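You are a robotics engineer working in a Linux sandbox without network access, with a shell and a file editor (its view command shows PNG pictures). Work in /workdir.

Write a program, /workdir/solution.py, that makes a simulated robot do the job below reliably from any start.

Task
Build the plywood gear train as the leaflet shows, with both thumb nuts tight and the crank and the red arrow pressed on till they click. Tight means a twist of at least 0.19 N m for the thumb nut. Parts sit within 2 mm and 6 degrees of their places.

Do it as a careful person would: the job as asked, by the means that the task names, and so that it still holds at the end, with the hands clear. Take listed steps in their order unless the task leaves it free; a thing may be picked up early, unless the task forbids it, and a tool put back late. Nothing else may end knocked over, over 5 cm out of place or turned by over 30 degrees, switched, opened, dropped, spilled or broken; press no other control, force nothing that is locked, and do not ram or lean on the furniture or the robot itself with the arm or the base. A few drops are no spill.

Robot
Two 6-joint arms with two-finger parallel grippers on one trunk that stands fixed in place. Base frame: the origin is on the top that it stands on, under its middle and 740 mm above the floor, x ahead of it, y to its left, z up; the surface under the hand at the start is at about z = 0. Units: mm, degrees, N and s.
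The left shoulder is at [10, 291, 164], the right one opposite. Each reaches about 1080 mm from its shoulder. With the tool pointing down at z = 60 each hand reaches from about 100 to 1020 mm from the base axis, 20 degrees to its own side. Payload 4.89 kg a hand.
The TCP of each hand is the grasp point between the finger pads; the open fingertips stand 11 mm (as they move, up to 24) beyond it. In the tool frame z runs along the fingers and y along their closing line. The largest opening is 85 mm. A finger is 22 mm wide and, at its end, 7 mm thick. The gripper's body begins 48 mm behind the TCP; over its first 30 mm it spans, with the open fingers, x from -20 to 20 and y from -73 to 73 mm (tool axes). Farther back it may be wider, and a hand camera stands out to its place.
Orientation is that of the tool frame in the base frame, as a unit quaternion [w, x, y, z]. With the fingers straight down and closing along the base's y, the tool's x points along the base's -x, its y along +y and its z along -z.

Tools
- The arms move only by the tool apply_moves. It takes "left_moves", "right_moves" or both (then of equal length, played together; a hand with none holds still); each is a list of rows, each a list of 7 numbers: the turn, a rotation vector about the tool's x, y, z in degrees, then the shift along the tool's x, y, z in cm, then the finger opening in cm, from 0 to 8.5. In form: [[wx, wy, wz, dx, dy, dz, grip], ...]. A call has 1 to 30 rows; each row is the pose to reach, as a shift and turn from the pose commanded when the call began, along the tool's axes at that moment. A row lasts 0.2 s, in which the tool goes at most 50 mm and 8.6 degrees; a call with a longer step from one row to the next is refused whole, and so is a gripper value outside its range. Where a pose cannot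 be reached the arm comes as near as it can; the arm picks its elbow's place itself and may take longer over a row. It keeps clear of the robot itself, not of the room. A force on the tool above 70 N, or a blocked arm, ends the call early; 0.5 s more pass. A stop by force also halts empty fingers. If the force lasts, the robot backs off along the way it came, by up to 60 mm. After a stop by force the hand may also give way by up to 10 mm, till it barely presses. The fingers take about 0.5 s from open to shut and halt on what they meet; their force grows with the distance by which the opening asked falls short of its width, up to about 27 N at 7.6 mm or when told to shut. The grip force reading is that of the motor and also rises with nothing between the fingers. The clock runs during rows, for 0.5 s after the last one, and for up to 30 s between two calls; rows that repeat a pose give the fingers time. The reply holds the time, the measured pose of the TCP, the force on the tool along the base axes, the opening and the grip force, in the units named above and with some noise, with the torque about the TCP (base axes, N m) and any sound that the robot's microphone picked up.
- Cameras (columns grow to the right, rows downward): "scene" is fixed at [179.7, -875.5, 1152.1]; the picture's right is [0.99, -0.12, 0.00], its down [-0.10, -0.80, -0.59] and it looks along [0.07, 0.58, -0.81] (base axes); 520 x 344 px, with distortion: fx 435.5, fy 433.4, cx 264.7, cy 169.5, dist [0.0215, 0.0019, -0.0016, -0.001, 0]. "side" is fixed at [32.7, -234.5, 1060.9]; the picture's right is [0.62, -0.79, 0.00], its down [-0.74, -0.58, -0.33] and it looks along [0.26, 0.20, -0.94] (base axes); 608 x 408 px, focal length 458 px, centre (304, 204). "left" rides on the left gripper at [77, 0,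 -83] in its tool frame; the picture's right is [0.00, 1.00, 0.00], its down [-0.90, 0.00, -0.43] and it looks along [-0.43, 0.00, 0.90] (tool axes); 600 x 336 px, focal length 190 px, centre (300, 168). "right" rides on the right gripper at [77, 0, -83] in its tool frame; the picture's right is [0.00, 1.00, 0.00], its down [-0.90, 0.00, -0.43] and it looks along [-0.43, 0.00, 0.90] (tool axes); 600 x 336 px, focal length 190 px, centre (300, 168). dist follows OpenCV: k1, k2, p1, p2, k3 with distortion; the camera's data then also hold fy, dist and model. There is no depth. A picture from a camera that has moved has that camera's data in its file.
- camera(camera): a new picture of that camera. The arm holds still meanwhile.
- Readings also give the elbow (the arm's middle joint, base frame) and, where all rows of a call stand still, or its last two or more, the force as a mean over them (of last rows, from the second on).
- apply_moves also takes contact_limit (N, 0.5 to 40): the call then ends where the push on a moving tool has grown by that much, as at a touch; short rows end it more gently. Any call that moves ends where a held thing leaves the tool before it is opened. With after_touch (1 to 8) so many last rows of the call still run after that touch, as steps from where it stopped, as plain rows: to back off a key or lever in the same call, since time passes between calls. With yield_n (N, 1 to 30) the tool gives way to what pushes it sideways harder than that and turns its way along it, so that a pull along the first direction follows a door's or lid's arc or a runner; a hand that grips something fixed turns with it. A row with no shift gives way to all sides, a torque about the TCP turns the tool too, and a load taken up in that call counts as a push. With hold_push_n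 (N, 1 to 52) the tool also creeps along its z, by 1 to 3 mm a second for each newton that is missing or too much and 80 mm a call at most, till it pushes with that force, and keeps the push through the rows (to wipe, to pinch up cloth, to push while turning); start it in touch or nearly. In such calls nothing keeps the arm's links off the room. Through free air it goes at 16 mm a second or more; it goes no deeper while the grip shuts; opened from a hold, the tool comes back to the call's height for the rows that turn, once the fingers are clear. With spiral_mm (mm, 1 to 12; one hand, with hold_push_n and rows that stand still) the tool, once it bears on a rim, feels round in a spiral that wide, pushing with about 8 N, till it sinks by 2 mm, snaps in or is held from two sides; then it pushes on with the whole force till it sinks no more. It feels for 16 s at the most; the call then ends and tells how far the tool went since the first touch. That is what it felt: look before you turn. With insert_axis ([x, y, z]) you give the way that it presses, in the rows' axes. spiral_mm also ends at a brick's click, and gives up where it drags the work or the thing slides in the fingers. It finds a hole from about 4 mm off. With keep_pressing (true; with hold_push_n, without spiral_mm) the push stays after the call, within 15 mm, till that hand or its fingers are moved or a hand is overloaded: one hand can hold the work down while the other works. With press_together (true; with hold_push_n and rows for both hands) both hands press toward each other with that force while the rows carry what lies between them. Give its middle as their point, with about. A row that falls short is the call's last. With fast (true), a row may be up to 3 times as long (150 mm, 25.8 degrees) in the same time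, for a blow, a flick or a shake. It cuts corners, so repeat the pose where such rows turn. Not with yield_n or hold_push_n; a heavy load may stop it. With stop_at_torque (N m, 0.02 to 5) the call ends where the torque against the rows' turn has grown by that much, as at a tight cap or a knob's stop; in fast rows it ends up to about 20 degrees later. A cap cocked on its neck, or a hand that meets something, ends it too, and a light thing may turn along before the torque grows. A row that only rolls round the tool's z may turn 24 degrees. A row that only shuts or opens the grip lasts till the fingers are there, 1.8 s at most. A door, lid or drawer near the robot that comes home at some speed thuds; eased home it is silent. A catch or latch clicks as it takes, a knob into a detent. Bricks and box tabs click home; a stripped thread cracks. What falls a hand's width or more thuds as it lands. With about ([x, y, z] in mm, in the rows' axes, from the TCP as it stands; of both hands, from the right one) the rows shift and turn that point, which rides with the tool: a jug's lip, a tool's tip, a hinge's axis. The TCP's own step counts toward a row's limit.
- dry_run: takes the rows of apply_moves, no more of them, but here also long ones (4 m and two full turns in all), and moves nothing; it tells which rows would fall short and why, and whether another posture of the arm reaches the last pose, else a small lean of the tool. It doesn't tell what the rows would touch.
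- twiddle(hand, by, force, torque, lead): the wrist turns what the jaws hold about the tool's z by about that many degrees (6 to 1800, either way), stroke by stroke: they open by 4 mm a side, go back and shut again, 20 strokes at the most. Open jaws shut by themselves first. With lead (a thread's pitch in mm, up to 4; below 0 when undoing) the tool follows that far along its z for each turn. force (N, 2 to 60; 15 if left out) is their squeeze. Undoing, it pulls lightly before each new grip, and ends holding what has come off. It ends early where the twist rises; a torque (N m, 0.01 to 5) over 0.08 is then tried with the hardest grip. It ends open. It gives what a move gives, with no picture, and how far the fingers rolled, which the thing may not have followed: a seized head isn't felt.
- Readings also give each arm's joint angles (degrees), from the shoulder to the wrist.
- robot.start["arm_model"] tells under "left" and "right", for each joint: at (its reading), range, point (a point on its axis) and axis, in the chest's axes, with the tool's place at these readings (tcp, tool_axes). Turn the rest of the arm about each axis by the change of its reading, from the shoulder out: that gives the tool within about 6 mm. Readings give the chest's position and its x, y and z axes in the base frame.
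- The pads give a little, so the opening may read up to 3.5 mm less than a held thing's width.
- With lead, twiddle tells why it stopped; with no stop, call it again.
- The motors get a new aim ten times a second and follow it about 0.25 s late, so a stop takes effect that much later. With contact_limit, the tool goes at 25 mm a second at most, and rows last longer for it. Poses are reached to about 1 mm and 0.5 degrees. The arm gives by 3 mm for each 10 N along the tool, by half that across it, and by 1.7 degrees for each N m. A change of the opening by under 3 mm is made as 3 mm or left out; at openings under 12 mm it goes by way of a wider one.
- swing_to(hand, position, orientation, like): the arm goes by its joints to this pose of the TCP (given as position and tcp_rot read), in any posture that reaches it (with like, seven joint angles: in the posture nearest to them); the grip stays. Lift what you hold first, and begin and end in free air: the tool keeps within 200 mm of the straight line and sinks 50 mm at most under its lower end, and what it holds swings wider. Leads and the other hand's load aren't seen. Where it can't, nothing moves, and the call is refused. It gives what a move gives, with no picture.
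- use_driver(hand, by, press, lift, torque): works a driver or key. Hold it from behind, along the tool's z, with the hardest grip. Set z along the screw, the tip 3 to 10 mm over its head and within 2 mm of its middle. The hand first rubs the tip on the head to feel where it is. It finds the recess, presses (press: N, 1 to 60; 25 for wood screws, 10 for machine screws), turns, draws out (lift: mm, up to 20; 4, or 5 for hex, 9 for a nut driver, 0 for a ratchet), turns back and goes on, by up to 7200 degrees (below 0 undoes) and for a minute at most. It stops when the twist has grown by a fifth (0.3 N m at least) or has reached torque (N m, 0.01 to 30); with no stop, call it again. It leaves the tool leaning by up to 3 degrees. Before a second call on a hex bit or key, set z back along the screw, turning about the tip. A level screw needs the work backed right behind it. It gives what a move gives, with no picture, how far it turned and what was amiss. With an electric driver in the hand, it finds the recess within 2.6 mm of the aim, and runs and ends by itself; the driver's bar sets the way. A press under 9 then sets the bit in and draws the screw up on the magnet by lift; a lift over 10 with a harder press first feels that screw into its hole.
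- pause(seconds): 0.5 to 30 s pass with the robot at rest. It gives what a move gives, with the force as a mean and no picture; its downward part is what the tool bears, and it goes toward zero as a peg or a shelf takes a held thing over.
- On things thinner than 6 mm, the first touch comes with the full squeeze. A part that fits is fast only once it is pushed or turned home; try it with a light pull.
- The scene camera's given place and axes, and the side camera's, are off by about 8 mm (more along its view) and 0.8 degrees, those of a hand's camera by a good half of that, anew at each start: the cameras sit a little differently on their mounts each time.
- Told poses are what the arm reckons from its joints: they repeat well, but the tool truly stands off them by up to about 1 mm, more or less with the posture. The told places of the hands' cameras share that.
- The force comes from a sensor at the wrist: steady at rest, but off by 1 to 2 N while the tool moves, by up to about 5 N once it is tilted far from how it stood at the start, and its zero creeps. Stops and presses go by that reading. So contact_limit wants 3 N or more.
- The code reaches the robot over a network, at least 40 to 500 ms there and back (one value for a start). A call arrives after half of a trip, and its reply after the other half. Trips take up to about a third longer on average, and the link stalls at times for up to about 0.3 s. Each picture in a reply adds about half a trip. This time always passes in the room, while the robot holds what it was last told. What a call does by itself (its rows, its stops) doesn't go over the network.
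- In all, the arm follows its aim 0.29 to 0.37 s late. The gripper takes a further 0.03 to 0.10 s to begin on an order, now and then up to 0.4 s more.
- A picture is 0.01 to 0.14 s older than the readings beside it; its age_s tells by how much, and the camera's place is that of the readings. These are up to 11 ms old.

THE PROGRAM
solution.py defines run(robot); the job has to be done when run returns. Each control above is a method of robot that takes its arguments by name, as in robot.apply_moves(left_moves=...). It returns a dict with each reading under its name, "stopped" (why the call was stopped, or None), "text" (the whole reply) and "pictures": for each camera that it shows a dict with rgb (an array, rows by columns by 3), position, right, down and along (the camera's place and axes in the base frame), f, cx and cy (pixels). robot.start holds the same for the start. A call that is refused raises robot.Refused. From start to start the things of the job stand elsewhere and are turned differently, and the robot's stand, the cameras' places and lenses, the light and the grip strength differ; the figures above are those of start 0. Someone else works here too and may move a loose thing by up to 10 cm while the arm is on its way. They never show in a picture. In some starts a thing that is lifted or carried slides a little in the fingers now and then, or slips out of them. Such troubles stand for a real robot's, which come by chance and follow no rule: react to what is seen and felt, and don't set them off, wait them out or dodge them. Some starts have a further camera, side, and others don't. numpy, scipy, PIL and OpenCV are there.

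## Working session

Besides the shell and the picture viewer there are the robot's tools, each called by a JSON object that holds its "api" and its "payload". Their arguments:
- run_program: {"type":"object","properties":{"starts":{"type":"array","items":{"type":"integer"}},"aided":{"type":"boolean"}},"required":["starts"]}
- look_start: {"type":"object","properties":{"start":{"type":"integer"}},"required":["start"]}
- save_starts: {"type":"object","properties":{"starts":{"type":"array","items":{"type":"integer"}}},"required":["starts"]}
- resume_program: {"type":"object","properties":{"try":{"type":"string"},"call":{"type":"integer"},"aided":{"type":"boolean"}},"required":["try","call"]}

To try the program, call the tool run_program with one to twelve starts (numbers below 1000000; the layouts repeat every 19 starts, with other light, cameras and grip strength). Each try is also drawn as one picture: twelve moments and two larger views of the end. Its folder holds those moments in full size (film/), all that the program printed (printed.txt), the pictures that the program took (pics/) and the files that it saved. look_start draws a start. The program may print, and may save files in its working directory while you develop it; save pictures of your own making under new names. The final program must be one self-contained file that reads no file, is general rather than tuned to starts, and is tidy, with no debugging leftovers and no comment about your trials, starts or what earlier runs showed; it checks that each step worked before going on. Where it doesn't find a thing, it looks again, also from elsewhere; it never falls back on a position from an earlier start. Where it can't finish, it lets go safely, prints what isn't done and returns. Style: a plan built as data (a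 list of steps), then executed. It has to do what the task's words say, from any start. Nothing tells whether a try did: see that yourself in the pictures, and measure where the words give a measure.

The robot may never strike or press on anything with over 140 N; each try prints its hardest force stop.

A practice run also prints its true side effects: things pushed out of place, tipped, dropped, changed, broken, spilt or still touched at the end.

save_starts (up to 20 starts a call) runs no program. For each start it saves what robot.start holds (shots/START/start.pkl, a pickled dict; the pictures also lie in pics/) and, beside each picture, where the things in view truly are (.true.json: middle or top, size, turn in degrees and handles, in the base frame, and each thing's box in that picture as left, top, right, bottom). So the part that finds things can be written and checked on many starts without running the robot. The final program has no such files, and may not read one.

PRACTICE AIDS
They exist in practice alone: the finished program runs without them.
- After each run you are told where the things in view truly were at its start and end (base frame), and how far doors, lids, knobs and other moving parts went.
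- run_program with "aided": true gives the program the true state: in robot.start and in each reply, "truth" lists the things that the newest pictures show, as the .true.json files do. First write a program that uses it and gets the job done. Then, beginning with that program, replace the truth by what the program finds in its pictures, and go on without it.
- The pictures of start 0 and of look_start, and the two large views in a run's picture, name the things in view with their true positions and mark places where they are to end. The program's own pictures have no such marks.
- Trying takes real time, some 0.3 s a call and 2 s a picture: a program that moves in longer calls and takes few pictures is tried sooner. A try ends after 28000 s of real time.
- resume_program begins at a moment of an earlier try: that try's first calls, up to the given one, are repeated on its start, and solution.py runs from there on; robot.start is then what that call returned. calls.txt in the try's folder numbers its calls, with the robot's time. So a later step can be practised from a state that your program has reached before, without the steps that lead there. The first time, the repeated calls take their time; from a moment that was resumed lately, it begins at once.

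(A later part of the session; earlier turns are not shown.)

```bash
cd /workdir && cat src/a_geometry.py src/b_shapes.py
```

```text
import contextlib
import functools
import itertools
import math
from dataclasses import dataclass, field

import cv2
import numpy as np
from scipy.spatial.transform import Rotation

# ----------------------------------------------------------------------------
# Geometry. Lengths are in mm, angles in degrees, poses are 4 x 4 matrices.
# ----------------------------------------------------------------------------

X, Y, Z = np.eye(3)


def unit(v):
    v = np.asarray(v, float)
    return v / (np.linalg.norm(v, axis=-1, keepdims=True) + 1e-12)


def norm(v):
    return float(np.linalg.norm(v))


def wrap(angle, period=360.0):
    return (angle + period / 2) % period - period / 2


def heading(v):
    return math.degrees(math.atan2(v[1], v[0]))


def toward(angle):
    return np.array([math.cos(math.radians(angle)), math.sin(math.radians(angle)), 0.0])


def between(a, b):
    return math.degrees(math.acos(np.clip(unit(a) @ unit(b), -1, 1)))


def shift(*offset):
    pose = np.eye(4)
    pose[:3, 3] = np.ravel(offset)
    return pose


def turn(vector):
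    """The pose turned by a rotation vector."""
    pose = np.eye(4)
    pose[:3, :3] = cv2.Rodrigues(np.radians(np.asarray(vector, float)))[0]
    return pose


def turn_of(pose):
    return Rotation.from_matrix(pose[:3, :3]).as_rotvec(degrees=True)


def about(point, vector):
    return shift(point) @ turn(vector) @ shift(-np.asarray(point))


def nudge(six):
    """A pose from three shifts and a rotation vector."""
    pose = turn(six[3:])
    pose[:3, 3] = six[:3]
    return pose


def flat(x, y, z, yaw):
    return nudge([x, y, z, 0, 0, yaw])


def frame(x, y, z, origin):
    """The rigid pose nearest to these axes."""
    pose = shift(origin)
    left, _, right = np.linalg.svd(np.column_stack([x, y, z]))
    pose[:3, :3] = left @ right
    return pose


def rigid(pose):
    return frame(*pose[:3].T)


def inverse(pose):
    back = np.eye(4)
    back[:3, :3] = pose[:3, :3].T
    back[:3, 3] = -pose[:3, :3].T @ pose[:3, 3]
    return back


def apply(pose, points):
    return np.asarray(points, float) @ pose[:3, :3].T + pose[:3, 3]


def yaw_of(pose):
    return heading(pose[:3, 0])


def tilt_of(pose):
    return between(pose[:3, 2], Z)


def off_level(pose):
    """The tilt from upright or from upside down."""
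    return abs(wrap(tilt_of(pose), 180))


def aligning(a, b):
    """The rotation vector of the shortest turn from direction a to direction b."""
    axis = np.cross(a, b)
    if norm(axis) < 1e-6:
        axis = np.cross(a, X if abs(a[0]) < 0.9 else Y)
    return unit(axis) * between(a, b)


@dataclass
class Solid:
    """A box, or a cylinder along z, given by its middle pose and its half sizes."""
    pose: np.ndarray
    half: np.ndarray
    round: bool = False

    def moved(self, pose):
        return Solid(pose @ self.pose, self.half, self.round)

    def distance(self, points):
        x, y, z = (np.abs(points @ axis - self.pose[:3, 3] @ axis) for axis in self.pose[:3, :3].T)
        beyond = [np.sqrt(x * x + y * y) - self.half[0]] if self.round else [x - self.half[0], y - self.half[1]]
        beyond.append(z - self.half[2])
        outside = np.sqrt(sum(np.maximum(part, 0) ** 2 for part in beyond))
        return outside + np.minimum(functools.reduce(np.maximum, beyond), 0)

    def corners(self, grow):
        """Points whose hull is the solid, grown a little, in its own frame."""
        ring = [toward(a)[:2] for a in range(0, 360, 30)] if self.round else itertools.product((-1, 1), repeat=2)
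        return np.array([(x, y, z) for x, y in ring for z in (-1, 1)]) * (self.half + grow)

    def hides(self, eye, points, grow):
        """Which points lie behind this solid, seen from the eye."""
        origin = (eye - self.pose[:3, 3]) @ self.pose[:3, :3]
        ray = (points - eye) @ self.pose[:3, :3] + 1e-9
        half = self.half + grow
        a, b = (-half - origin) / ray, (half - origin) / ray
        enter, leave = np.minimum(a, b).max(1), np.maximum(a, b).min(1)
        if self.round:
            square = (ray[:, :2] ** 2).sum(1)
            middle = -(ray[:, :2] @ origin[:2]) / square
            chord = middle ** 2 - (origin[:2] @ origin[:2] - half[0] ** 2) / square
            reach = np.where(chord > 0, np.sqrt(np.abs(chord)), -1.0)
            enter, leave = np.maximum(enter, middle - reach), np.minimum(leave, middle + reach)
        return (enter < leave) & (enter < 1) & (leave > 0)


def box(x0, x1, y0, y1, z0, z1):
    low, high = np.array([x0, y0, z0], float), np.array([x1, y1, z1], float)
    return Solid(shift((low + high) / 2), np.abs(high - low) / 2)


def cylinder(radius, z0, z1, x=0.0, y=0.0):
    return Solid(shift(x, y, (z0 + z1) / 2), np.array([radius, radius, (z1 - z0) / 2], float), True)


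# ----------------------------------------------------------------------------
# The kit. A part's frame lies on its underside, on its axis; the base's x runs
# away from the end that its white arrow points to.
# ----------------------------------------------------------------------------

PLATE_TOP = 20.0
WASHER_TOP = 21.8
BRIDGE_SEAT = 56.0
NUT_SEAT = 62.0
SHOULDER = 79.8
SQUARE_TOP = 90.8
BOARD_TOP = 16.0
CRADLE_TOP = 25.0
AXLES = (-63.9, -21.3, 21.3, 63.9)
AXLE_TOPS = (46.0, 62.0, 62.0, 58.5)
POSTS = (-111.9, 111.9)
POST_TOP = 74.0
PAINTS = {      # log(red / green) and log(blue / green) of a pale and a deep shade, and the spread round them
    "red": ((0.62, -0.1), (1.3, -0.2), 0.22), "blue": ((-0.3, 0.3), (-0.6, 0.6), 0.2),
    "yellow": ((0.08, -0.7), (0.27, -1.3), 0.22), "brass": ((-0.03, -0.47), (0.22, -1.1), 0.23),
    "green": ((-0.38, -0.33), (-0.55, -0.5), 0.12), "brown": ((0.28, -0.25), (0.42, -0.48), 0.11),
    "wood": ((0.01, -0.15), (0.16, -0.32), 0.1), "black": ((-0.04, -0.02), (0.03, 0), 0.15),
    "white": ((0, 0), (0.05, -0.08), 0.1), "grey": ((0, 0), (0.01, -0.01), 0.09),
    "paper": ((0.02, -0.04), (0.2, -0.3), 0.14), "mat": ((-0.18, -0.08), (-0.31, -0.14), 0.09),
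}


def circle(radius, x=0.0, y=0.0, corners=24):
    angle = np.arange(corners) * 2 * np.pi / corners
    return np.column_stack([x + radius * np.cos(angle), y + radius * np.sin(angle)])


def oblong(hx, hy, corner=0.0):
    return np.array([(sx * (hx - corner), sy * (hy - corner)) + corner * toward(start + a)[:2]
                     for sx, sy, start in ((1, 1, 0), (-1, 1, 90), (-1, -1, 180), (1, -1, 270))
                     for a in ((0, 30, 60, 90) if corner else (0,))])


def cog(teeth, flank, phase):
    """A wheel's outline; the flank lists (radius, half width) from a tooth's root to its tip."""
    tooth = [(r, -w) for r, w in flank] + flank[::-1]
    return np.array([r * toward(phase + k * 360 / teeth + math.degrees(math.asin(w / r)))[:2]
                     for k in range(teeth) for r, w in tooth])


SMALL_WHEEL = cog(10, [(11.4, 2.2), (15.0, 2.2), (17.5, 0.65)], 0)
BIG_WHEEL = cog(18, [(23.3, 2.65), (27.0, 2.15), (29.45, 0.68)], 10)


def cosines(eyes, points, normals):
    """How squarely each eye looks at each point's face."""
    squares = (eyes ** 2).sum(1)[:, None] - 2 * eyes @ points.T + (points ** 2).sum(1)
    return (eyes @ normals.T - (points * normals).sum(1)) / np.sqrt(squares + 1e-6)


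class Shape:
    """What a camera can see of a thing: sharp edges, round walls, painted spots, and its bulk."""

    def __init__(self, spacing=2.0):
        self.spacing = spacing
        self.edges = np.zeros((0, 13))
        self.walls = np.zeros((0, 5))
        self.spots = {}
        self.solids = []

    def line(self, a, b, face, other):
        """An edge, seen where one of the two faces that meet at it is."""
        a, b = np.asarray(a, float), np.asarray(b, float)
        count = max(1, round(norm(b - a) / self.spacing))
        rows = [np.r_[a + (b - a) * (k + 0.5) / count, unit(b - a), face, other, norm(b - a) / count]
                for k in range(count)]
        self.edges = np.vstack([self.edges, rows])

    def rim(self, outline, z, face=Z, walled=False, closed=True):
        corners = np.column_stack([outline, np.full(len(outline), z)])
        for a, b in zip(corners, np.roll(corners, -1, 0) if closed else corners[1:]):
            self.line(a, b, face, np.cross(unit(b - a), Z) if walled else face)

    def wall(self, radius, z0, z1, x=0.0, y=0.0):
        """A round wall, whose outline depends on the eye."""
        count = max(2, round((z1 - z0) / self.spacing))
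        rows = [(x, y, z0 + (z1 - z0) * (k + 0.5) / count, radius, (z1 - z0) / count) for k in range(count)]
        self.walls = np.vstack([self.walls, rows])

    def paint(self, colour, points, normals, area):
        rows = np.column_stack([points, np.broadcast_to(normals, np.shape(points)),
                                np.full(len(points), area / len(points))])
        self.spots[colour] = np.vstack([self.spots.get(colour, np.zeros((0, 7))), rows])

    def paint_ring(self, colour, inner, outer, z, face=Z, y=0.0):
        k = np.arange(24)
        radius = np.sqrt(inner ** 2 + (outer ** 2 - inner ** 2) * (k + 0.5) / len(k))
        points = np.column_stack([radius * np.cos(2.4 * k), y + radius * np.sin(2.4 * k), np.full(len(k), z)])
        self.paint(colour, points, face, np.pi * (outer ** 2 - inner ** 2))

    def paint_wall(self, colour, radius, z0, z1, y=0.0):
        k = np.arange(24)
        normals = np.column_stack([np.cos(2.4 * k), np.sin(2.4 * k), np.zeros(len(k))])
        points = normals * radius + np.outer(z0 + (z1 - z0) * (k + 0.5) / len(k), Z) + y * Y
        self.paint(colour, points, normals, 2 * np.pi * radius * (z1 - z0))

    def paint_patch(self, colour, xs, ys, z, face=Z):
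        points = [(x, y, z) for x in np.linspace(*xs) for y in np.linspace(*ys)]
        self.paint(colour, np.array(points), face, (xs[1] - xs[0]) * (ys[1] - ys[0]))

    def drum(self, colour, radius, height, hole):
        self.wall(radius, 0, height)
        self.paint_wall(colour, radius, 0, height)
        self.solids.append(cylinder(radius, 0, height))
        for z, face in ((0, -Z), (height, Z)):
            self.rim(circle(radius), z, face, walled=True)
            self.rim(hole, z, face)
            self.paint_ring(colour, norm(hole[0]), radius, z, face)

    def wheel(self, colour, outline, z0, covered=3.5):
        radii = np.hypot(*outline.T)
        self.solids.append(cylinder(radii.max(), z0, z0 + 6))
        for z, face, inner in ((z0, -Z, 3.5), (z0 + 6, Z, covered)):
            self.rim(outline, z, face)
            self.paint_ring(colour, inner, radii.min() + 1.5, z, face)

    def shaft(self, shoulder, foot):
        top = shoulder + 11
        self.wall(7, foot, shoulder - 1.4)
        self.paint_wall("wood", 7, foot, shoulder)
        self.rim(circle(7, corners=16), shoulder - 1.4, walled=True)
        self.rim(oblong(3.1, 3.95), top)
        for sx, sy in itertools.product((-1, 1), repeat=2):
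            self.line((4 * sx, 3.95 * sy, shoulder), (4 * sx, 3.95 * sy, top - 1), sx * X, sy * Y)
        self.solids += [cylinder(7, foot, shoulder - 1), box(-4, 4, -4, 4, shoulder - 1, top - 0.5)]

    def outline(self, eyes, step=1):
        """For each eye in the shape's frame: edge points, their directions and their seen lengths."""
        edges = self.edges[::step]
        points, along = (np.broadcast_to(edges[:, k:k + 3], (len(eyes), len(edges), 3)) for k in (0, 3))
        facing = np.maximum(*(cosines(eyes, edges[:, :3], edges[:, k:k + 3]) for k in (6, 9)))
        parts = [(points, along, (facing > 0.12) * edges[:, 12] * step)]
        offset = eyes[:, None, :2] - self.walls[:, :2]
        radius, far = self.walls[:, 3], np.linalg.norm(offset, axis=2) + 1e-6
        for side in (-1, 1):
            angle = np.arctan2(offset[..., 1], offset[..., 0]) + side * np.arccos(np.minimum(1, radius / far))
            points = self.walls[:, :3] + radius[:, None] * np.stack([np.cos(angle), np.sin(angle), 0 * angle], 2)
            parts.append((points, np.broadcast_to(Z, points.shape), (far > 2 * radius) * self.walls[:, 4]))
        return [np.concatenate(column, 1) for column in zip(*parts)]

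    def hull(self):
        """Points on the outside of the bulk."""
        points = []
        for solid in self.solids:
            hx, hy, hz = solid.half
            ring = circle(hx, corners=16) if solid.round else [
                (x, y) for x in np.linspace(-hx, hx, 2 + int(hx / 6)) for y in (-hy, hy)]
            levels = np.linspace(-hz, hz, 2 + int(hz / 8))
            points.append(apply(solid.pose, [(x, y, z) for x, y in ring for z in levels]))
        return np.vstack(points)


def ring_shape(colour, radius, height):
    shape = Shape()
    shape.drum(colour, radius, height, circle(3.55, corners=10))
    return shape


def nut_shape():
    """A disc that stands on a collar."""
    shape = Shape()
    shape.wall(12.6, 3.2, 11.3)
    shape.paint_wall("brass", 12.6, 2.5, 12)
    collar = np.column_stack([circle(7.2, corners=24), np.zeros(24)])
    for (a, b), z in itertools.product(zip(collar, np.roll(collar, -1, 0)), (0, 2.7)):
        shape.line(a + z * Z, b + z * Z, unit(a + b), unit(a + b))
    for z, edge, face in ((0, 3.2, -Z), (12, 11.3, Z)):
        shape.rim(circle(12.6), edge, face, walled=True)
        shape.rim(circle(3.7, corners=10), z, face)
        shape.paint_ring("brass", 3.7, 12.6, z, face)
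    shape.solids += [cylinder(12.6, 2.5, 12), cylinder(7.2, 0, 2.5)]
    return shape


def shaft_gear_shape(colour, outline, shoulder):
    shape = Shape(2.5)
    shape.wheel(colour, outline, 0, covered=7.5)
    shape.rim(circle(3.2, corners=10), 0, -Z)
    shape.shaft(shoulder, 6)
    return shape


def square_shape():
    """The end of a shaft, from its shoulder up."""
    shape = Shape(1.2)
    shape.shaft(0, -8)
    return shape


def double_gear_shape():
    shape = Shape(3.0)
    shape.wheel("wood", BIG_WHEEL, 0, covered=17)
    shape.wheel("yellow", SMALL_WHEEL, 9)
    shape.spots["yellow"] = shape.spots["yellow"][shape.spots["yellow"][:, 5] > 0]
    shape.rim(circle(3.1, corners=10), 0, -Z)
    shape.rim(circle(3.1, corners=10), 15)
    return shape


def pointer_shape(colour, outline):
    """A hub with a square hole and a flat arm that points along -y."""
    shape = Shape()
    shape.drum(colour, 11, 12, oblong(4, 4))
    shape.edges = shape.edges[(shape.edges[:, 2] > 0) | (shape.edges[:, 1] > outline[0][1] + 0.5)]
    for z, face in ((0, -Z), (6, Z)):
        shape.rim(np.array(outline, float), z, face, walled=True, closed=False)
        shape.paint_patch(colour, (-3, 3, 2), (-27, -12, 5), z, face)
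    return shape


def arrow_shape():
    shape = pointer_shape("red", [(-4, -10.2), (-4, -20), (-8, -20), (0, -33.2), (8, -20), (4, -20), (4, -10.2)])
    shape.solids += [box(-4, 4, -29, -10, 0, 6), box(-7, 7, -23, -20, 0, 6), box(-1, 1, -33, -29, 0, 6)]
    return shape


def crank_shape():
    shape = pointer_shape("brown", [(-6, -9.2), (-6, -24.6), (-7, -28), (-5, -33), (0, -35),
                                    (5, -33), (7, -28), (6, -24.6), (6, -9.2)])
    shape.wall(6, 6, 21, y=-28)
    shape.rim(circle(6, y=-28, corners=14), 21, walled=True)
    shape.paint_ring("brown", 0, 6, 22, y=-28)
    shape.paint_wall("brown", 6, 6, 22, y=-28)
    shape.solids += [box(-6, 6, -34, -10, 0, 6), cylinder(6, 6, 21.5, y=-28)]
    return shape


def bridge_shape():
    shape = Shape(3.5)
    bosses = (POSTS[0], AXLES[0], AXLES[3], POSTS[1])
    side = [POSTS[0] * X + 14 * toward(a) for a in np.linspace(180, 308, 9)]
    for x in bosses[1:3]:
        side += [x * X + 14 * toward(a) for a in np.linspace(232, 308, 6)]
    side += [POSTS[1] * X + 14 * toward(a) for a in np.linspace(232, 360, 9)[:-1]]
    outline = np.vstack([side, -np.array(side)])[:, :2]
    for z, face in ((0, -Z), (6, Z)):
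        shape.rim(outline, z, face)
        shape.paint_patch("wood", (-120, 120, 17), (-9, 9, 2), z, face)
        for x in AXLES + POSTS:
            shape.rim(circle(7.3 if x in bosses[1:3] else 3.2, x, corners=10), z, face)
    shape.solids += [box(-126, 126, -11, 11, 0, 6)] + [cylinder(14, 0, 6, x) for x in bosses]
    return shape


def base_shape():
    shape = Shape(4.0)
    shape.rim(oblong(133, 45, 8), PLATE_TOP)
    shape.solids.append(box(-133, 133, -45, 45, 0, PLATE_TOP))
    shape.paint_patch("brown", (-126, 126, 12), (-24, 38, 4), PLATE_TOP)
    shape.paint_patch("white", (-78, -46, 5), (-36, -34, 2), PLATE_TOP)
    shape.spacing = 2.5
    shape.rim(np.array([(-85.3, -35), (-71.3, -41.5), (-71.3, -37.5), (-43.8, -37.5),
                        (-43.8, -32.5), (-71.3, -32.5), (-71.3, -28.5)]), PLATE_TOP)
    for x in AXLES:
        shape.rim(circle(6.95, x, corners=16), WASHER_TOP)
    shape.spacing = 4.0
    for x, top in zip(AXLES + POSTS, AXLE_TOPS + (POST_TOP, POST_TOP)):
        shape.wall(2.9, WASHER_TOP + 2, top - 2, x)
        shape.solids.append(cylinder(3, PLATE_TOP, top, x))
    return shape


def board_shape(hx, hy, cradle=False):
    shape = Shape(8.0)
    shape.rim(oblong(hx, hy, 6), BOARD_TOP)
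    shape.paint_patch("grey", (8 - hx, hx - 8, 8), (8 - hy, hy - 8, 6), BOARD_TOP)
    shape.solids.append(box(-hx, hx, -hy, hy, 0, BOARD_TOP))
    if cradle:
        shape.solids += [box(x - 4, x + 4, 45, 79, BOARD_TOP, CRADLE_TOP + 4) for x in (-39, 39)]
    return shape


def leaflet_shape():
    """The sheet leans back along y from its lower edge, on a stand."""
    shape = Shape(10.0)
    lean = shift(0, 0, 5) @ turn([60.2, 0, 0])
    corners = apply(lean, [(-210, 0, 0), (210, 0, 0), (210, 297, 0), (-210, 297, 0)])
    for a, b in zip(corners, np.roll(corners, -1, 0)):
        shape.line(a, b, lean[:3, 2], lean[:3, 2])
    spots = [(x, y, 0) for x in np.linspace(-200, 200, 12) for y in (8, 30, 100)]
    shape.paint("paper", apply(lean, spots), Z, 400 * 50)
    around = [(x, -10, 0) for x in np.linspace(-200, 200, 12)]
    around += [(x, y, 0) for x in (-250, -235, -220, 220, 235, 250) for y in (5, 15)]
    shape.paint("mat", np.array(around), Z, 400 * 50)
    shape.solids += [box(-210, 210, 0, 297, -4, 0).moved(lean), box(-150, 150, 70, 193, 0, 130)]
    return shape


@dataclass(eq=False)
class Handle:
    """A place to take a thing by: the fingers close on the z axis of its frame."""
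    width: float
    zone: tuple                             # the heights at which the pads may bear
    closings: range = range(0, 360, 15)     # the headings along which they may close
    frame: np.ndarray = field(default_factory=lambda: np.eye(4))


def faces(z0, z1, radius, x=0.0, y=0.0):
    """A handle across two flat faces."""
    return Handle(z1 - z0, (-radius, radius), range(90, 360, 180), shift(x, y, (z0 + z1) / 2) @ turn(90 * X))


def ring_handles(radius, height):
    return Handle(2 * radius, (0, height)), faces(0, height, radius - 1)


SMALL_RIM = Handle(33.7, (0, 6), range(18, 360, 36))
BIG_RIM = (Handle(58.2, (0, 6), range(0, 360, 20)), *(faces(0, 6, 4, *23 * toward(a)[:2]) for a in range(0, 360, 45)))


class Patch:
    """The spots of one colour on a shape, which a search goes by."""

    def __init__(self, colour, spots):
        self.colour, self.points = colour, spots[:, :3]
        self.height = np.average(spots[:, 2], weights=spots[:, 6] * (0.3 + spots[:, 5]).clip(0))
        self.size = 0.55 * math.sqrt(spots[:, 6] @ (0.15 + 0.85 * spots[:, 5]).clip(0))


@dataclass(eq=False)
class Kind:
    """A kind of thing: its shape, its symmetry and where the fingers take it."""
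    name: str
    shape: Shape
    period: float = 360.0       # it looks the same after this turn about z; 0 if it is round
    reversible: bool = False    # it is the same upside down
    handles: tuple = ()         # it is fitted by the first; the others serve to get it out of an awkward place
    yaws: tuple = ()            # of a thing that only ever stands upright, from and to
    colours: int = 1            # how many of its colours a search needs, to find it however it lies

    def __post_init__(self):
        self.hull = self.shape.hull()
        self.balls = np.pad(self.hull, ((0, 0), (0, 1)))
        self.height = self.hull[:, 2].max()
        self.middle = (self.hull.min(0) + self.hull.max(0)) / 2
        self.radius = np.linalg.norm(self.hull - self.middle, axis=1).max()
        spots = self.shape.spots
        self.patches = [Patch(colour, spots[colour]) for colour in PAINTS if colour in spots][:self.colours]
        flips = [np.eye(4), about(self.height / 2 * Z, 180 * X)][:1 + self.reversible]
        self.twins = np.array([turn(spin * Z) @ flip for flip in flips for spin in np.arange(0, 360, self.period or 15)])


@dataclass(eq=False)
class Thing:
    """A thing on the table."""
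    kind: Kind
    pose: np.ndarray

    @property
    def middle(self):
        return apply(self.pose, self.kind.middle)

    def solids(self):
        return [solid.moved(self.pose) for solid in self.kind.shape.solids]


BASE = Kind("base", base_shape(), yaws=(0, 360))
LEAFLET = Kind("leaflet", leaflet_shape(), yaws=(-115, -65))
GEAR_BOARD = Kind("gear board", board_shape(125, 90), 180, yaws=(0, 180))
BRIDGE_BOARD = Kind("bridge board", board_shape(135, 90, cradle=True), 180, yaws=(0, 180))
SHORT_SPACER = Kind("short spacer", ring_shape("green", 10, 9), 0, True, ring_handles(10, 9))
TALL_SPACER = Kind("tall spacer", ring_shape("white", 10, 18), 0, True, ring_handles(10, 18))
SLEEVE = Kind("pillar sleeve", ring_shape("black", 9, 36), 0, True, ring_handles(9, 36))
NUT = Kind("thumb nut", nut_shape(), 0, False, (Handle(25.4, (3, 11.5)), faces(0, 12, 6.5)))
PINION = Kind("drive pinion", shaft_gear_shape("yellow", SMALL_WHEEL, 58), 180, False,
              (Handle(14, (8, 56)), SMALL_RIM, Handle(8, (59, 68), range(0, 360, 90))))
OUTPUT_GEAR = Kind("output gear", shaft_gear_shape("blue", BIG_WHEEL, 40), 180, False,
                   (Handle(14, (8, 38)), *BIG_RIM, Handle(8, (41, 50), range(0, 360, 90))))
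DOUBLE_GEAR = Kind("double gear", double_gear_shape(), 180, False,
                   (Handle(33.7, (9, 15), SMALL_RIM.closings), *BIG_RIM, faces(0, 15, 11)), colours=2)
BRIDGE = Kind("bridge plate", bridge_shape(), 180, True,
              tuple(Handle(22.2, (0, 6), range(90, 360, 180), shift(x, 0, 0)) for x in (0, -20, 20, -38, 38, -88, 88)))
CRANK = Kind("crank", crank_shape(), 360, False,
             (*ring_handles(11, 12), Handle(12, (7, 21), frame=shift(0, -28, 0)), faces(0, 22, 5, y=-28)))
ARROW = Kind("arrow", arrow_shape(), 360, False, (*ring_handles(11, 12), faces(0, 6, 6, y=-23)))
SQUARE = Kind("square", square_shape())
TOOTH = {PINION: 36, OUTPUT_GEAR: 20}       # the turn from tooth to tooth of the gears that end in a square
GEARS = (PINION, DOUBLE_GEAR, OUTPUT_GEAR)
RATIO = 18 / 10
```

```bash
cd /workdir && cat src/c_arm.py src/d_vision.py
```

```text
# ----------------------------------------------------------------------------
# The arms: their kinematics and their bulk.
# ----------------------------------------------------------------------------

UPPER_ARM, FOREARM, ARM_OFFSET, WRIST_LINK, TOOL_LENGTH = 425.0, 392.0, 134.0, 100.0, 242.0
CAMERA_MOUNT = frame(Y, (-0.9026, 0, -0.4305), (-0.4305, 0, 0.9026), (77, 0, -83))
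OPEN = 85.0
KNUCKLE_SLACK = 7.0     # the balls that cover the hand stand out by this much before its knuckles
CAUTION = 5.0       # kept between a hand and its own arm; it grows where the robot stops a hand short
HAND_BULK = np.array([(0, -69, -50, 35), (0, 69, -50, 35), (0, -44, 2, 34), (0, 44, 2, 34),
                      (88, 0, -102, 35), (-21, 0, -99, 64)], float)     # as the robot reckons it against itself


def tip_reach(opening):
    """How far the fingertips stand beyond the TCP; they swing on a link as they shut."""
    return math.sqrt(57.5 ** 2 - (opening / 2 - 5.7) ** 2) - 33.35


def pointing_down(position, camera_side, lean=0.0):
    """A tool pose with its camera toward that heading; a positive lean puts the fingers under it."""
    return shift(position) @ turn(camera_side * Z) @ turn((180 - lean) * Y) @ turn(180 * Z)


def finger_solids(opening):
    tip, y = tip_reach(opening), opening / 2
    solids = [box(-20, 20, -40, 40, -110, -48)]
    for s in (-1, 1):
        solids += [box(-11, 11, s * y, s * (y + 9), tip - 44, tip),
                   box(-18, 18, s * (y - 1), s * (y + 32), tip - 90, tip - 40)]
    return solids


def hand_balls(opening):
    """Balls (x, y, z, radius) in the tool's frame that cover the gripper and its camera."""
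    tip, y = tip_reach(opening), opening / 2
    balls = [(x, s * (y + out), tip - back, 0) for s in (-1, 1) for x in (-11, -4, 4, 11)
             for back, out in ((0, 0), (0, 7), (6, 0), (9, 8.5), (18, 0), (18, 9), (28, 9))]
    for s in (-1, 1):
        balls += [(x, s * (y + out), tip - 50, 13) for x in (-8, 8) for out in (8, 24)]
        balls += [(0, s * (y + 20), tip - 72, 25), (0, s * 52, -78, 27), (0, s * 16, -68, 25)]
    balls += [(0, 0, -115, 50), (0, 0, -160, 46), (-42, 0, -104, 34), (80, 0, -101, 30), (55, 0, -122, 22)]
    return np.array(balls, float)


def placed(poses, balls):
    """The balls in each of the poses."""
    centres = balls[:, :3] @ poses[:, :3, :3].transpose(0, 2, 1) + poses[:, None, :3, 3]
    return np.concatenate([centres, np.broadcast_to(balls[:, 3:], centres.shape[:2] + (1,))], 2)


def ball_gaps(a, b):
    """For each pose, the least gap between two sets of balls."""
    apart = np.sqrt(sum((a[:, :, None, k] - b[:, None, :, k]) ** 2 for k in range(3)))
    return (apart - a[:, :, None, 3] - b[:, None, :, 3]).min((1, 2))


def solid_gaps(balls, solids, table=True):
    """For each pose, the least gap between its balls and the table or the solids."""
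    gaps = (balls[..., 2] - balls[..., 3]).min(1) if table else np.full(len(balls), np.inf)
    centres, radii = np.ascontiguousarray(balls[..., :3]), balls[..., 3]
    low = np.array([(centres[..., k] - radii).min() for k in range(3)]) - 20
    high = np.array([(centres[..., k] + radii).max() for k in range(3)]) + 20
    for solid in solids:
        extent = np.abs(solid.pose[:3, :3]) @ solid.half
        if (solid.pose[:3, 3] + extent > low).all() and (solid.pose[:3, 3] - extent < high).all():
            gaps = np.minimum(gaps, (solid.distance(centres) - radii).min(1))
    return gaps


class Arm:
    """One arm. The sums are those of the right arm; the left one is its mirror image."""

    def __init__(self, name, start):
        model = start["arm_model"][name]
        self.name = name
        self.side = 1 if name == "left" else -1
        self.mirror = np.array([1.0, -self.side, 1.0])
        self.root = np.array(model["point"][0]) + start["chest position"]
        self.limits = np.delete(np.array(model["range"]), 2, 0) + (3, -3)
        self.home = pointing_down((330, self.root[1] + 80 * self.side, 260), 180 + 20 * self.side)
        self.front = np.array([330.0, 250 * self.side, 0])
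        self.mount = CAMERA_MOUNT
        self.cast = np.zeros(2)
        self.load, self.origin = None, None     # the part in the fingers, and the pose that it was taken from
        self.hold, self.span = np.eye(4), 0.0   # its pose in the tool's frame, and its width across the fingers
        self.caution = CAUTION
        self.read(start)
        self.aim, self.grip = self.pose, min(OPEN, self.opening)

    def read(self, reply):
        w, x, y, z = reply[self.name + "_tcp_rot"]
        self.pose = shift(reply[self.name + "_position"])
        self.pose[:3, :3] = Rotation.from_quat([x, y, z, w]).as_matrix()
        self.opening = reply[self.name + "_width"]
        self.squeeze = reply[self.name + "_finger_force"]
        self.force = np.array(reply[self.name + "_force"])

    @property
    def facing(self):
        """The heading of the side of the hand that has the camera."""
        return heading(self.pose[:3, 0])

    def _plane(self, wrists):
        """The arm's swing, and the directions along and across its plane."""
        away = (wrists - self.root) * self.mirror
        far = np.maximum(np.hypot(away[:, 0], away[:, 1]), ARM_OFFSET)
        swing = np.arctan2(away[:, 1], away[:, 0]) - np.arcsin(ARM_OFFSET / far)
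        ahead = np.column_stack([np.cos(swing), np.sin(swing), 0 * swing])
        return swing, ahead, np.cross(Z, ahead)

    def wrist_coordinates(self, poses):
        """The wrist's place, its link's slope and its last two joints, for each tool pose."""
        wrists = poses[:, :3, 3] - TOOL_LENGTH * poses[:, :3, 2]
        _, ahead, across = self._plane(wrists)
        x, z = poses[:, :3, 0] * self.mirror, poses[:, :3, 2] * self.mirror
        link = unit(np.cross(z, across))
        angles = [np.arctan2((link * ahead).sum(1), link[:, 2]), np.arccos((z * across).sum(1).clip(-1, 1)),
                  np.arctan2((np.cross(x, link) * z).sum(1), -(link * x).sum(1))]
        return np.column_stack([wrists, *np.degrees(angles)])

    def poses_at(self, coordinates):
        _, ahead, across = self._plane(coordinates[:, :3])
        slope, bend, roll = np.radians(coordinates[:, 3:]).T[..., None]
        link = ahead * np.sin(slope) + Z * np.cos(slope)
        z = across * np.cos(bend) + np.cross(across, link) * np.sin(bend)
        x = -link * np.cos(roll) - np.cross(z, link) * np.sin(roll)
        x, z = x * self.mirror, z * self.mirror
        poses = np.tile(np.eye(4), (len(x), 1, 1))
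        poses[:, :3] = np.stack([x, np.cross(z, x), z, coordinates[:, :3] + TOOL_LENGTH * z], 2)
        return poses

    def posture(self, poses):
        """Joint angles, whether they can be had, and balls that cover the links, for each pose."""
        coordinates = self.wrist_coordinates(poses)
        swing, ahead, across = self._plane(coordinates[:, :3])
        slope = np.radians(coordinates[:, 3:4])
        link = ahead * np.sin(slope) + Z * np.cos(slope)
        wrist = (coordinates[:, :3] - self.root) * self.mirror
        end = wrist - WRIST_LINK * link - ARM_OFFSET * across
        out, up = (end * ahead).sum(1), end[:, 2]
        cosine = (out ** 2 + up ** 2 - UPPER_ARM ** 2 - FOREARM ** 2) / (2 * UPPER_ARM * FOREARM)
        bend = np.arccos(cosine.clip(-1, 1))
        lift = np.arctan2(out, up) - np.arctan2(FOREARM * np.sin(bend), UPPER_ARM + FOREARM * np.cos(bend))
        joints = np.column_stack([np.degrees([swing, lift, bend, lift + bend - slope[:, 0] + np.pi / 2]).T,
                                  coordinates[:, 4:]])
        possible = ((joints >= self.limits[:, 0]) & (joints <= self.limits[:, 1])).all(1)
        possible &= (np.abs(joints[:, 2] - 89) < 69) & (np.abs(joints[:, 4] - 90) < 38) & (out > 30)
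        possible &= (joints[:, 1] > -49.5) | (np.abs(joints[:, 0] + 60.5) > 24.5)      # the elbow and the mast
        elbow = UPPER_ARM * (ahead * np.sin(lift)[:, None] + Z * np.cos(lift)[:, None])
        z = poses[:, :3, 2] * self.mirror
        balls = [(0 * end - Z * down, radius) for down, radius in ((150, 78), (105, 68), (55, 63), (0, 63))]
        balls += [(across * y, 63) for y in (50, 100, 150)]
        balls += [(across * 138 + elbow * k, 53) for k in np.linspace(0.14, 1, 8)]
        balls += [(elbow + across * y, 60) for y in (80, 20)]
        balls += [(elbow + (end - elbow) * k + across * 7, 42) for k in np.linspace(0.15, 1, 8)]
        balls += [(end + across * y, 44) for y in (-10, 65, 130)]
        balls += [(wrist - link * 50, 42), (wrist, 46), (wrist - z * 20, 44), (wrist + z * 45, 42)]
        return joints, possible, np.stack([np.column_stack([centre * self.mirror + self.root,
                                                            np.full(len(end), radius)])
                                           for centre, radius in balls], 1)

    def balls(self, parked=False):
        """The whole arm as it stands, or, with some room to spare, as it does when it is parked."""
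        pose = (self.home if parked else self.pose)[None]
        balls = np.concatenate([self.posture(pose)[2], placed(pose, hand_balls(self.opening)[::-1][:27])], 1)
        return balls + (0, 0, 0, 12 * parked)

    def reaches(self, poses, load, other, solids, daring):
        """Which poses the arm can take, clear of itself and the other arm, and with its links clear of the solids."""
        _, possible, links = self.posture(poses)
        hand = placed(poses, np.vstack([HAND_BULK, load[::5] + (0, 0, 0, 15)]))
        return (possible & (ball_gaps(hand, links[:, :15]) > self.caution - daring)
                & (ball_gaps(links[:, 26:], links[:, :13]) > 30)
                & (ball_gaps(np.concatenate([links[:, 9:], hand], 1), other) > 20)
                & (solid_gaps(links[:, 15:], solids) > 15))


# ----------------------------------------------------------------------------
# Seeing: shapes are laid over the hand cameras' pictures and moved till they fit.
# ----------------------------------------------------------------------------

GAMMA = 2.0                             # edges lie truest in linear light
FLAT = (30, 30, 0.02, 0.02, 0.02, 20)   # how far a fit may move a pose: x, y, z and the three turns
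LYING = (30, 30, 1, 20, 20, 20)
FREE = (30, 30, 10, 20, 20, 20)


def ramp(value, low, high):
    return np.clip((value - low) / (high - low), 0, 1)


def sample(image, pixels, mode=cv2.INTER_LINEAR):
    return cv2.remap(image, pixels.astype("f4"), None, mode, borderMode=cv2.BORDER_CONSTANT)


class View:
    """A picture from a hand's camera, with the parts of the robot that may be in it."""

    def __init__(self, picture, arm, other):
        told = frame(picture["right"], picture["down"], picture["along"], picture["position"])
        self.arm = arm
        self.tool = told @ inverse(CAMERA_MOUNT)
        self.tool[:3, 3] = arm.pose[:3, 3]
        self.fingers = [solid.moved(self.tool) for solid in finger_solids(arm.opening)]
        self.links = np.vstack([arm.balls()[0, :24], other.balls()[0]])
        self.rgb = np.asarray(picture["rgb"])
        self.size = np.array(self.rgb.shape[1::-1])
        self.f, self.centre = picture["f"], np.array([picture["cx"], picture["cy"]]) - 0.5

    @property
    def camera(self):
        return self.tool @ self.arm.mount

    def pixels(self, local):
        """Where points, given in the camera's frame, fall in the picture."""
        return local[..., :2] / np.maximum(local[..., 2:], 1e-3) * self.f + self.centre

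    def project(self, points):
        return self.pixels(apply(inverse(self.camera), points))

    def ground(self, pixels, z):
        """Where the rays through the pixels reach that height."""
        camera = self.camera
        rays = np.concatenate([(pixels - self.centre) / self.f, np.ones(pixels.shape[:-1] + (1,))], -1)
        rays = rays @ camera[:3, :3].T
        return camera[:3, 3] + rays * ((z - camera[2, 3]) / np.minimum(rays[..., 2], -1e-3))[..., None]

    def sees(self, points, solids=(), grow=1.5):
        """Which points are in the picture and hidden neither by the robot nor by the solids."""
        eye, pixels = self.camera[:3, 3], self.project(points)
        seen = ((pixels > 1) & (pixels < self.size - 2)).all(1)
        rays, toward_links = points - eye, self.links[:, :3] - eye
        along = np.clip(unit(rays) @ toward_links.T, 0, np.linalg.norm(rays, axis=1)[:, None])
        closest = (toward_links ** 2).sum(1) - 2 * along * (unit(rays) @ toward_links.T) + along ** 2
        seen &= (closest > self.links[:, 3] ** 2).all(1)
        for solid in self.fingers:
            seen &= ~solid.hides(eye, points, 1.5)
        for solid in solids:
            seen &= ~solid.hides(eye, points, grow)
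        return seen

    @functools.lru_cache(maxsize=4)
    def colours(self):
        """Each pixel's brightness, and its logs of red and of blue over green."""
        smooth = cv2.GaussianBlur(self.rgb.astype("f4"), (0, 0), 0.6)
        logs = np.log(smooth + 6)
        return smooth.mean(2), logs[..., ::2] - logs[..., 1:2]

    @functools.lru_cache(maxsize=10)
    def gradients(self):
        """The slopes of each colour along the rows and the columns, and the slope of a faint edge."""
        linear = cv2.GaussianBlur((self.rgb.astype("f4") + 8) ** GAMMA, (0, 0), 0.6)
        level = cv2.blur(linear, (9, 9)) ** (1 / GAMMA)
        faint = (2.3 + 0.09 * level.mean(2, keepdims=True)) * GAMMA * level ** (GAMMA - 1)
        return [image.round().astype("i2") for image in (cv2.Scharr(linear, -1, 1, 0) / 32,
                                                         cv2.Scharr(linear, -1, 0, 1) / 32, faint)]

    def paint(self, colour):
        """How well each pixel agrees with the colour, from 0 to 1."""
        light, chroma = self.colours()
        pale, deep, spread = map(np.float32, PAINTS[colour])
        off = chroma - np.float32(self.arm.cast) - pale
        off -= np.clip(off @ (deep - pale) / norm(deep - pale) ** 2, 0, 1)[..., None] * (deep - pale)
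        agreement = 1 / (1 + ((off ** 2).sum(2) / spread ** 2) ** 2)
        if colour in ("white", "grey", "wood", "brass", "yellow"):
            agreement = np.maximum(agreement, ramp(light, 215, 238) * (0.9 if colour in ("white", "wood") else 0.6))
        if colour in ("white", "black"):
            window = 1 + 2 * round(32 * self.f / max(self.camera[2, 3], 130))
            contrast = light / (cv2.medianBlur(light.astype("u1"), window) + 1.0)
            among_colours = ramp(cv2.blur(agreement, (window, window)), 0.6, 0.4)
            dark = np.maximum(ramp(contrast, 0.9, 0.65), among_colours * ramp(contrast, 1.6, 1.25))
            agreement *= ramp(contrast, 0.95, 1.2) if colour == "white" else dark
        return agreement.astype("f4")

    @functools.lru_cache(maxsize=6)
    def edge_maps(self):
        """For eight directions, stacked: how clear an edge of that direction is near each pixel."""
        *slopes, faint = self.gradients()
        gx, gy = (slope / faint.astype("f4") for slope in slopes)
        xx, xy, yy = (gx * gx).sum(2), (gx * gy).sum(2), (gy * gy).sum(2)
        maps = []
        for c, s, _ in (np.float32(toward(22.5 * k)) for k in range(8)):
            across = np.maximum(xx * s * s - 2 * xy * c * s + yy * c * c, 0)
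            clarity = across / (across + 1) * (across / (xx + yy + 1e-6)) ** 3
            maps.append(np.maximum(clarity, 1.2 * cv2.GaussianBlur(clarity, (0, 0), 2)).astype("f2"))
        return np.array(maps)

    def open_pixels(self, solids):
        """Where in the picture the table is hidden neither by the robot nor by the solids."""
        pixels = np.dstack(np.meshgrid(*(np.arange(1.5, size, 4) for size in self.size)))
        seen = self.sees(self.ground(pixels, 0).reshape(-1, 3), solids).reshape(pixels.shape[:2])
        return cv2.resize(seen.astype("f4"), tuple(self.size))

    def nearest_edges(self, pixels, normals, width):
        """How far along each normal the picture's nearest matching edge lies, and how clear it is."""
        steps = np.arange(-round(5 * width + 2), round(5 * width + 2) + 1) / 2
        lines = pixels[:, None] + steps[:, None] * normals[:, None]
        *slopes, faint = self.gradients()
        faint = sample(faint, pixels[:, None]) + 1e-3
        gx, gy = (sample(slope, lines, cv2.INTER_CUBIC) / faint for slope in slopes)
        across = ((gx * normals[:, :1, None] + gy * normals[:, 1:, None]) ** 2).sum(2)
        strength = np.sqrt(across)
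        peaks = (strength[:, 1:-1] >= strength[:, :-2]) & (strength[:, 1:-1] >= strength[:, 2:])
        clarity = strength / (strength + 1) * (across / ((gx ** 2 + gy ** 2).sum(2) + 1e-6)) ** 2
        clarity = clarity[:, 1:-1] * peaks
        best, rows = (clarity * np.exp(-0.5 * (steps[1:-1] / width) ** 2)).argmax(1), np.arange(len(pixels))
        a, b, c = (strength[rows, best + k] for k in range(3))
        finer = 0.25 * (a - c) / np.minimum(a - 2 * b + c, -1e-6) * peaks[rows, best]
        return steps[best + 1] + finer, clarity[rows, best]

    def compare(self, kind, pose, solids, width):
        """The kind's seen edge points, how their places in the picture change as they move, their
        offsets from the picture's edges, and the trust in these."""
        camera = self.camera
        eye = apply(inverse(pose), camera[:3, 3])
        points, along, lengths = (column[0] for column in kind.shape.outline(eye[None]))
        seen = lengths > 0
        for solid in kind.shape.solids:
            seen &= ~solid.hides(eye, points, -0.7)
        points, along = apply(pose, points[seen]), along[seen] @ pose[:3, :3].T
        seen = self.sees(points, solids)
        if not seen.any():
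            return np.zeros((0, 3)), np.zeros((0, 3)), np.zeros(0), np.zeros(0)
        points, along = points[seen], along[seen]
        local = apply(inverse(camera), points)
        pixels = self.pixels(local)
        normals = unit(self.project(points + 0.1 * along) - pixels)[:, ::-1] * (1, -1)
        offsets, clarity = self.nearest_edges(pixels, normals, width)
        pulls = np.column_stack([normals, -(normals * local[:, :2]).sum(1) / local[:, 2]]) * self.f / local[:, 2:]
        return points, pulls @ camera[:3, :3].T, offsets, clarity / (1 + (offsets / (0.6 * width)) ** 2)


def leverage(axes, points, pulls):
    """How shifts along and turns about the axes move the points in the picture."""
    points, pulls = apply(inverse(axes), points), pulls @ axes[:3, :3]
    return np.hstack([pulls, np.radians(np.cross(points, pulls))])


def near(solids, place, reach):
    return [solid for solid in solids if solid.distance(place) < reach]


def fit(kind, start, views, solids=(), spread=FREE, widths=(3, 2, 1.5, 1, 1), axes=None):
    """Moves a pose till the kind's edges lie on the pictures'. Returns it with the share that do."""
    middle = apply(start, kind.middle)
    axes = shift(middle) if axes is None else axes
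    solids = near(solids, middle, kind.radius + 90)
    stiffness = np.diag(1 / np.square(spread))
    change, pose = np.zeros(6), start
    for width in widths:
        points, pulls, offsets, trust = map(np.concatenate, zip(*(view.compare(kind, pose, solids, width)
                                                                  for view in views)))
        if len(trust) < 10:
            return start, 0.0
        rows = leverage(shift(axes[:3, :3] @ change[:3]) @ axes, points, pulls)
        change += np.linalg.solve(rows.T * trust @ rows + stiffness, rows.T @ (trust * offsets) - stiffness @ change)
        pose = axes @ nudge(change) @ inverse(axes) @ start
    return rigid(pose), float(trust.mean())


def calibrate(arms, pose, close, far):
    """Fits the base's pose together with the way that each camera sits on its mount: first to the
    close pictures, then to the far ones too. Returns the pose and how well the poorer camera agrees."""
    stiffness = np.diag(1 / np.square([30, 30, 20] + [4, 4, 6, 0.5, 0.5, 0.3] * 2))
    change, start = np.zeros(15), pose
    stages = [(close, width) for width in (10, 10, 8, 8, 6, 5, 4, 3, 2, 1.5)]
    for views, width in stages + [(close + far, width) for width in (3, 2, 2, 1.5, 1, 1)]:
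        normal, right_side, support = stiffness.copy(), -stiffness @ change, {arm: [0] for arm in arms}
        for view in views:
            points, pulls, offsets, trust = view.compare(BASE, pose, (), width)
            rows = np.hstack([leverage(shift(pose[:3, 3]), points, pulls)[:, [0, 1, 5]],
                              *(-leverage(view.camera, points, pulls) * (view.arm is arm) for arm in arms)])
            normal += rows.T * trust @ rows / width ** 2
            right_side += rows.T @ (trust * offsets) / width ** 2
            support[view.arm].extend(trust)
        change += np.linalg.solve(normal, right_side)
        pose = shift(*change[:2], 0) @ start @ turn(change[2] * Z)
        for arm, six in zip(arms, change[3:].reshape(2, 6)):
            arm.mount = CAMERA_MOUNT @ nudge(six)
    return pose, min(np.mean(trust) for trust in support.values())


def colour_cast(view):
    """How far the camera's colours are off, judged by the mat."""
    table = np.array([(x, y, 0) for x in range(130, 480, 10) for y in range(-450, 550, 10)], float)
    chroma = sample(view.colours()[1], view.project(table[view.sees(table)])[None])[0]
    green = np.array([-0.22, -0.18])
    for spread in (0.25, 0.15, 0.1, 0.1):
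        green = np.median(chroma[np.linalg.norm(chroma - green, axis=1) < spread], axis=0)
    return green - (-0.28, -0.125)


def left_edge(views):
    """Where the green mat ends on the left, at the wall."""
    ys = np.arange(450.0, 1000.0, 4)
    edges = []
    for view, x in itertools.product(views, range(150, 500, 50)):
        points = np.column_stack([np.full(len(ys), x), ys, 0 * ys])
        green, seen = -sample(view.colours()[1], view.project(points)[None])[0, :, 0], view.sees(points)
        step = np.r_[-np.ones(6), np.ones(6)]
        drop = np.convolve(green, step, "same") * (np.convolve(seen, np.abs(step), "same") == len(step))
        if drop.max() > 0.6:
            edges.append(ys[drop.argmax()])
    return float(np.median(edges)) if len(edges) > 2 else None
```

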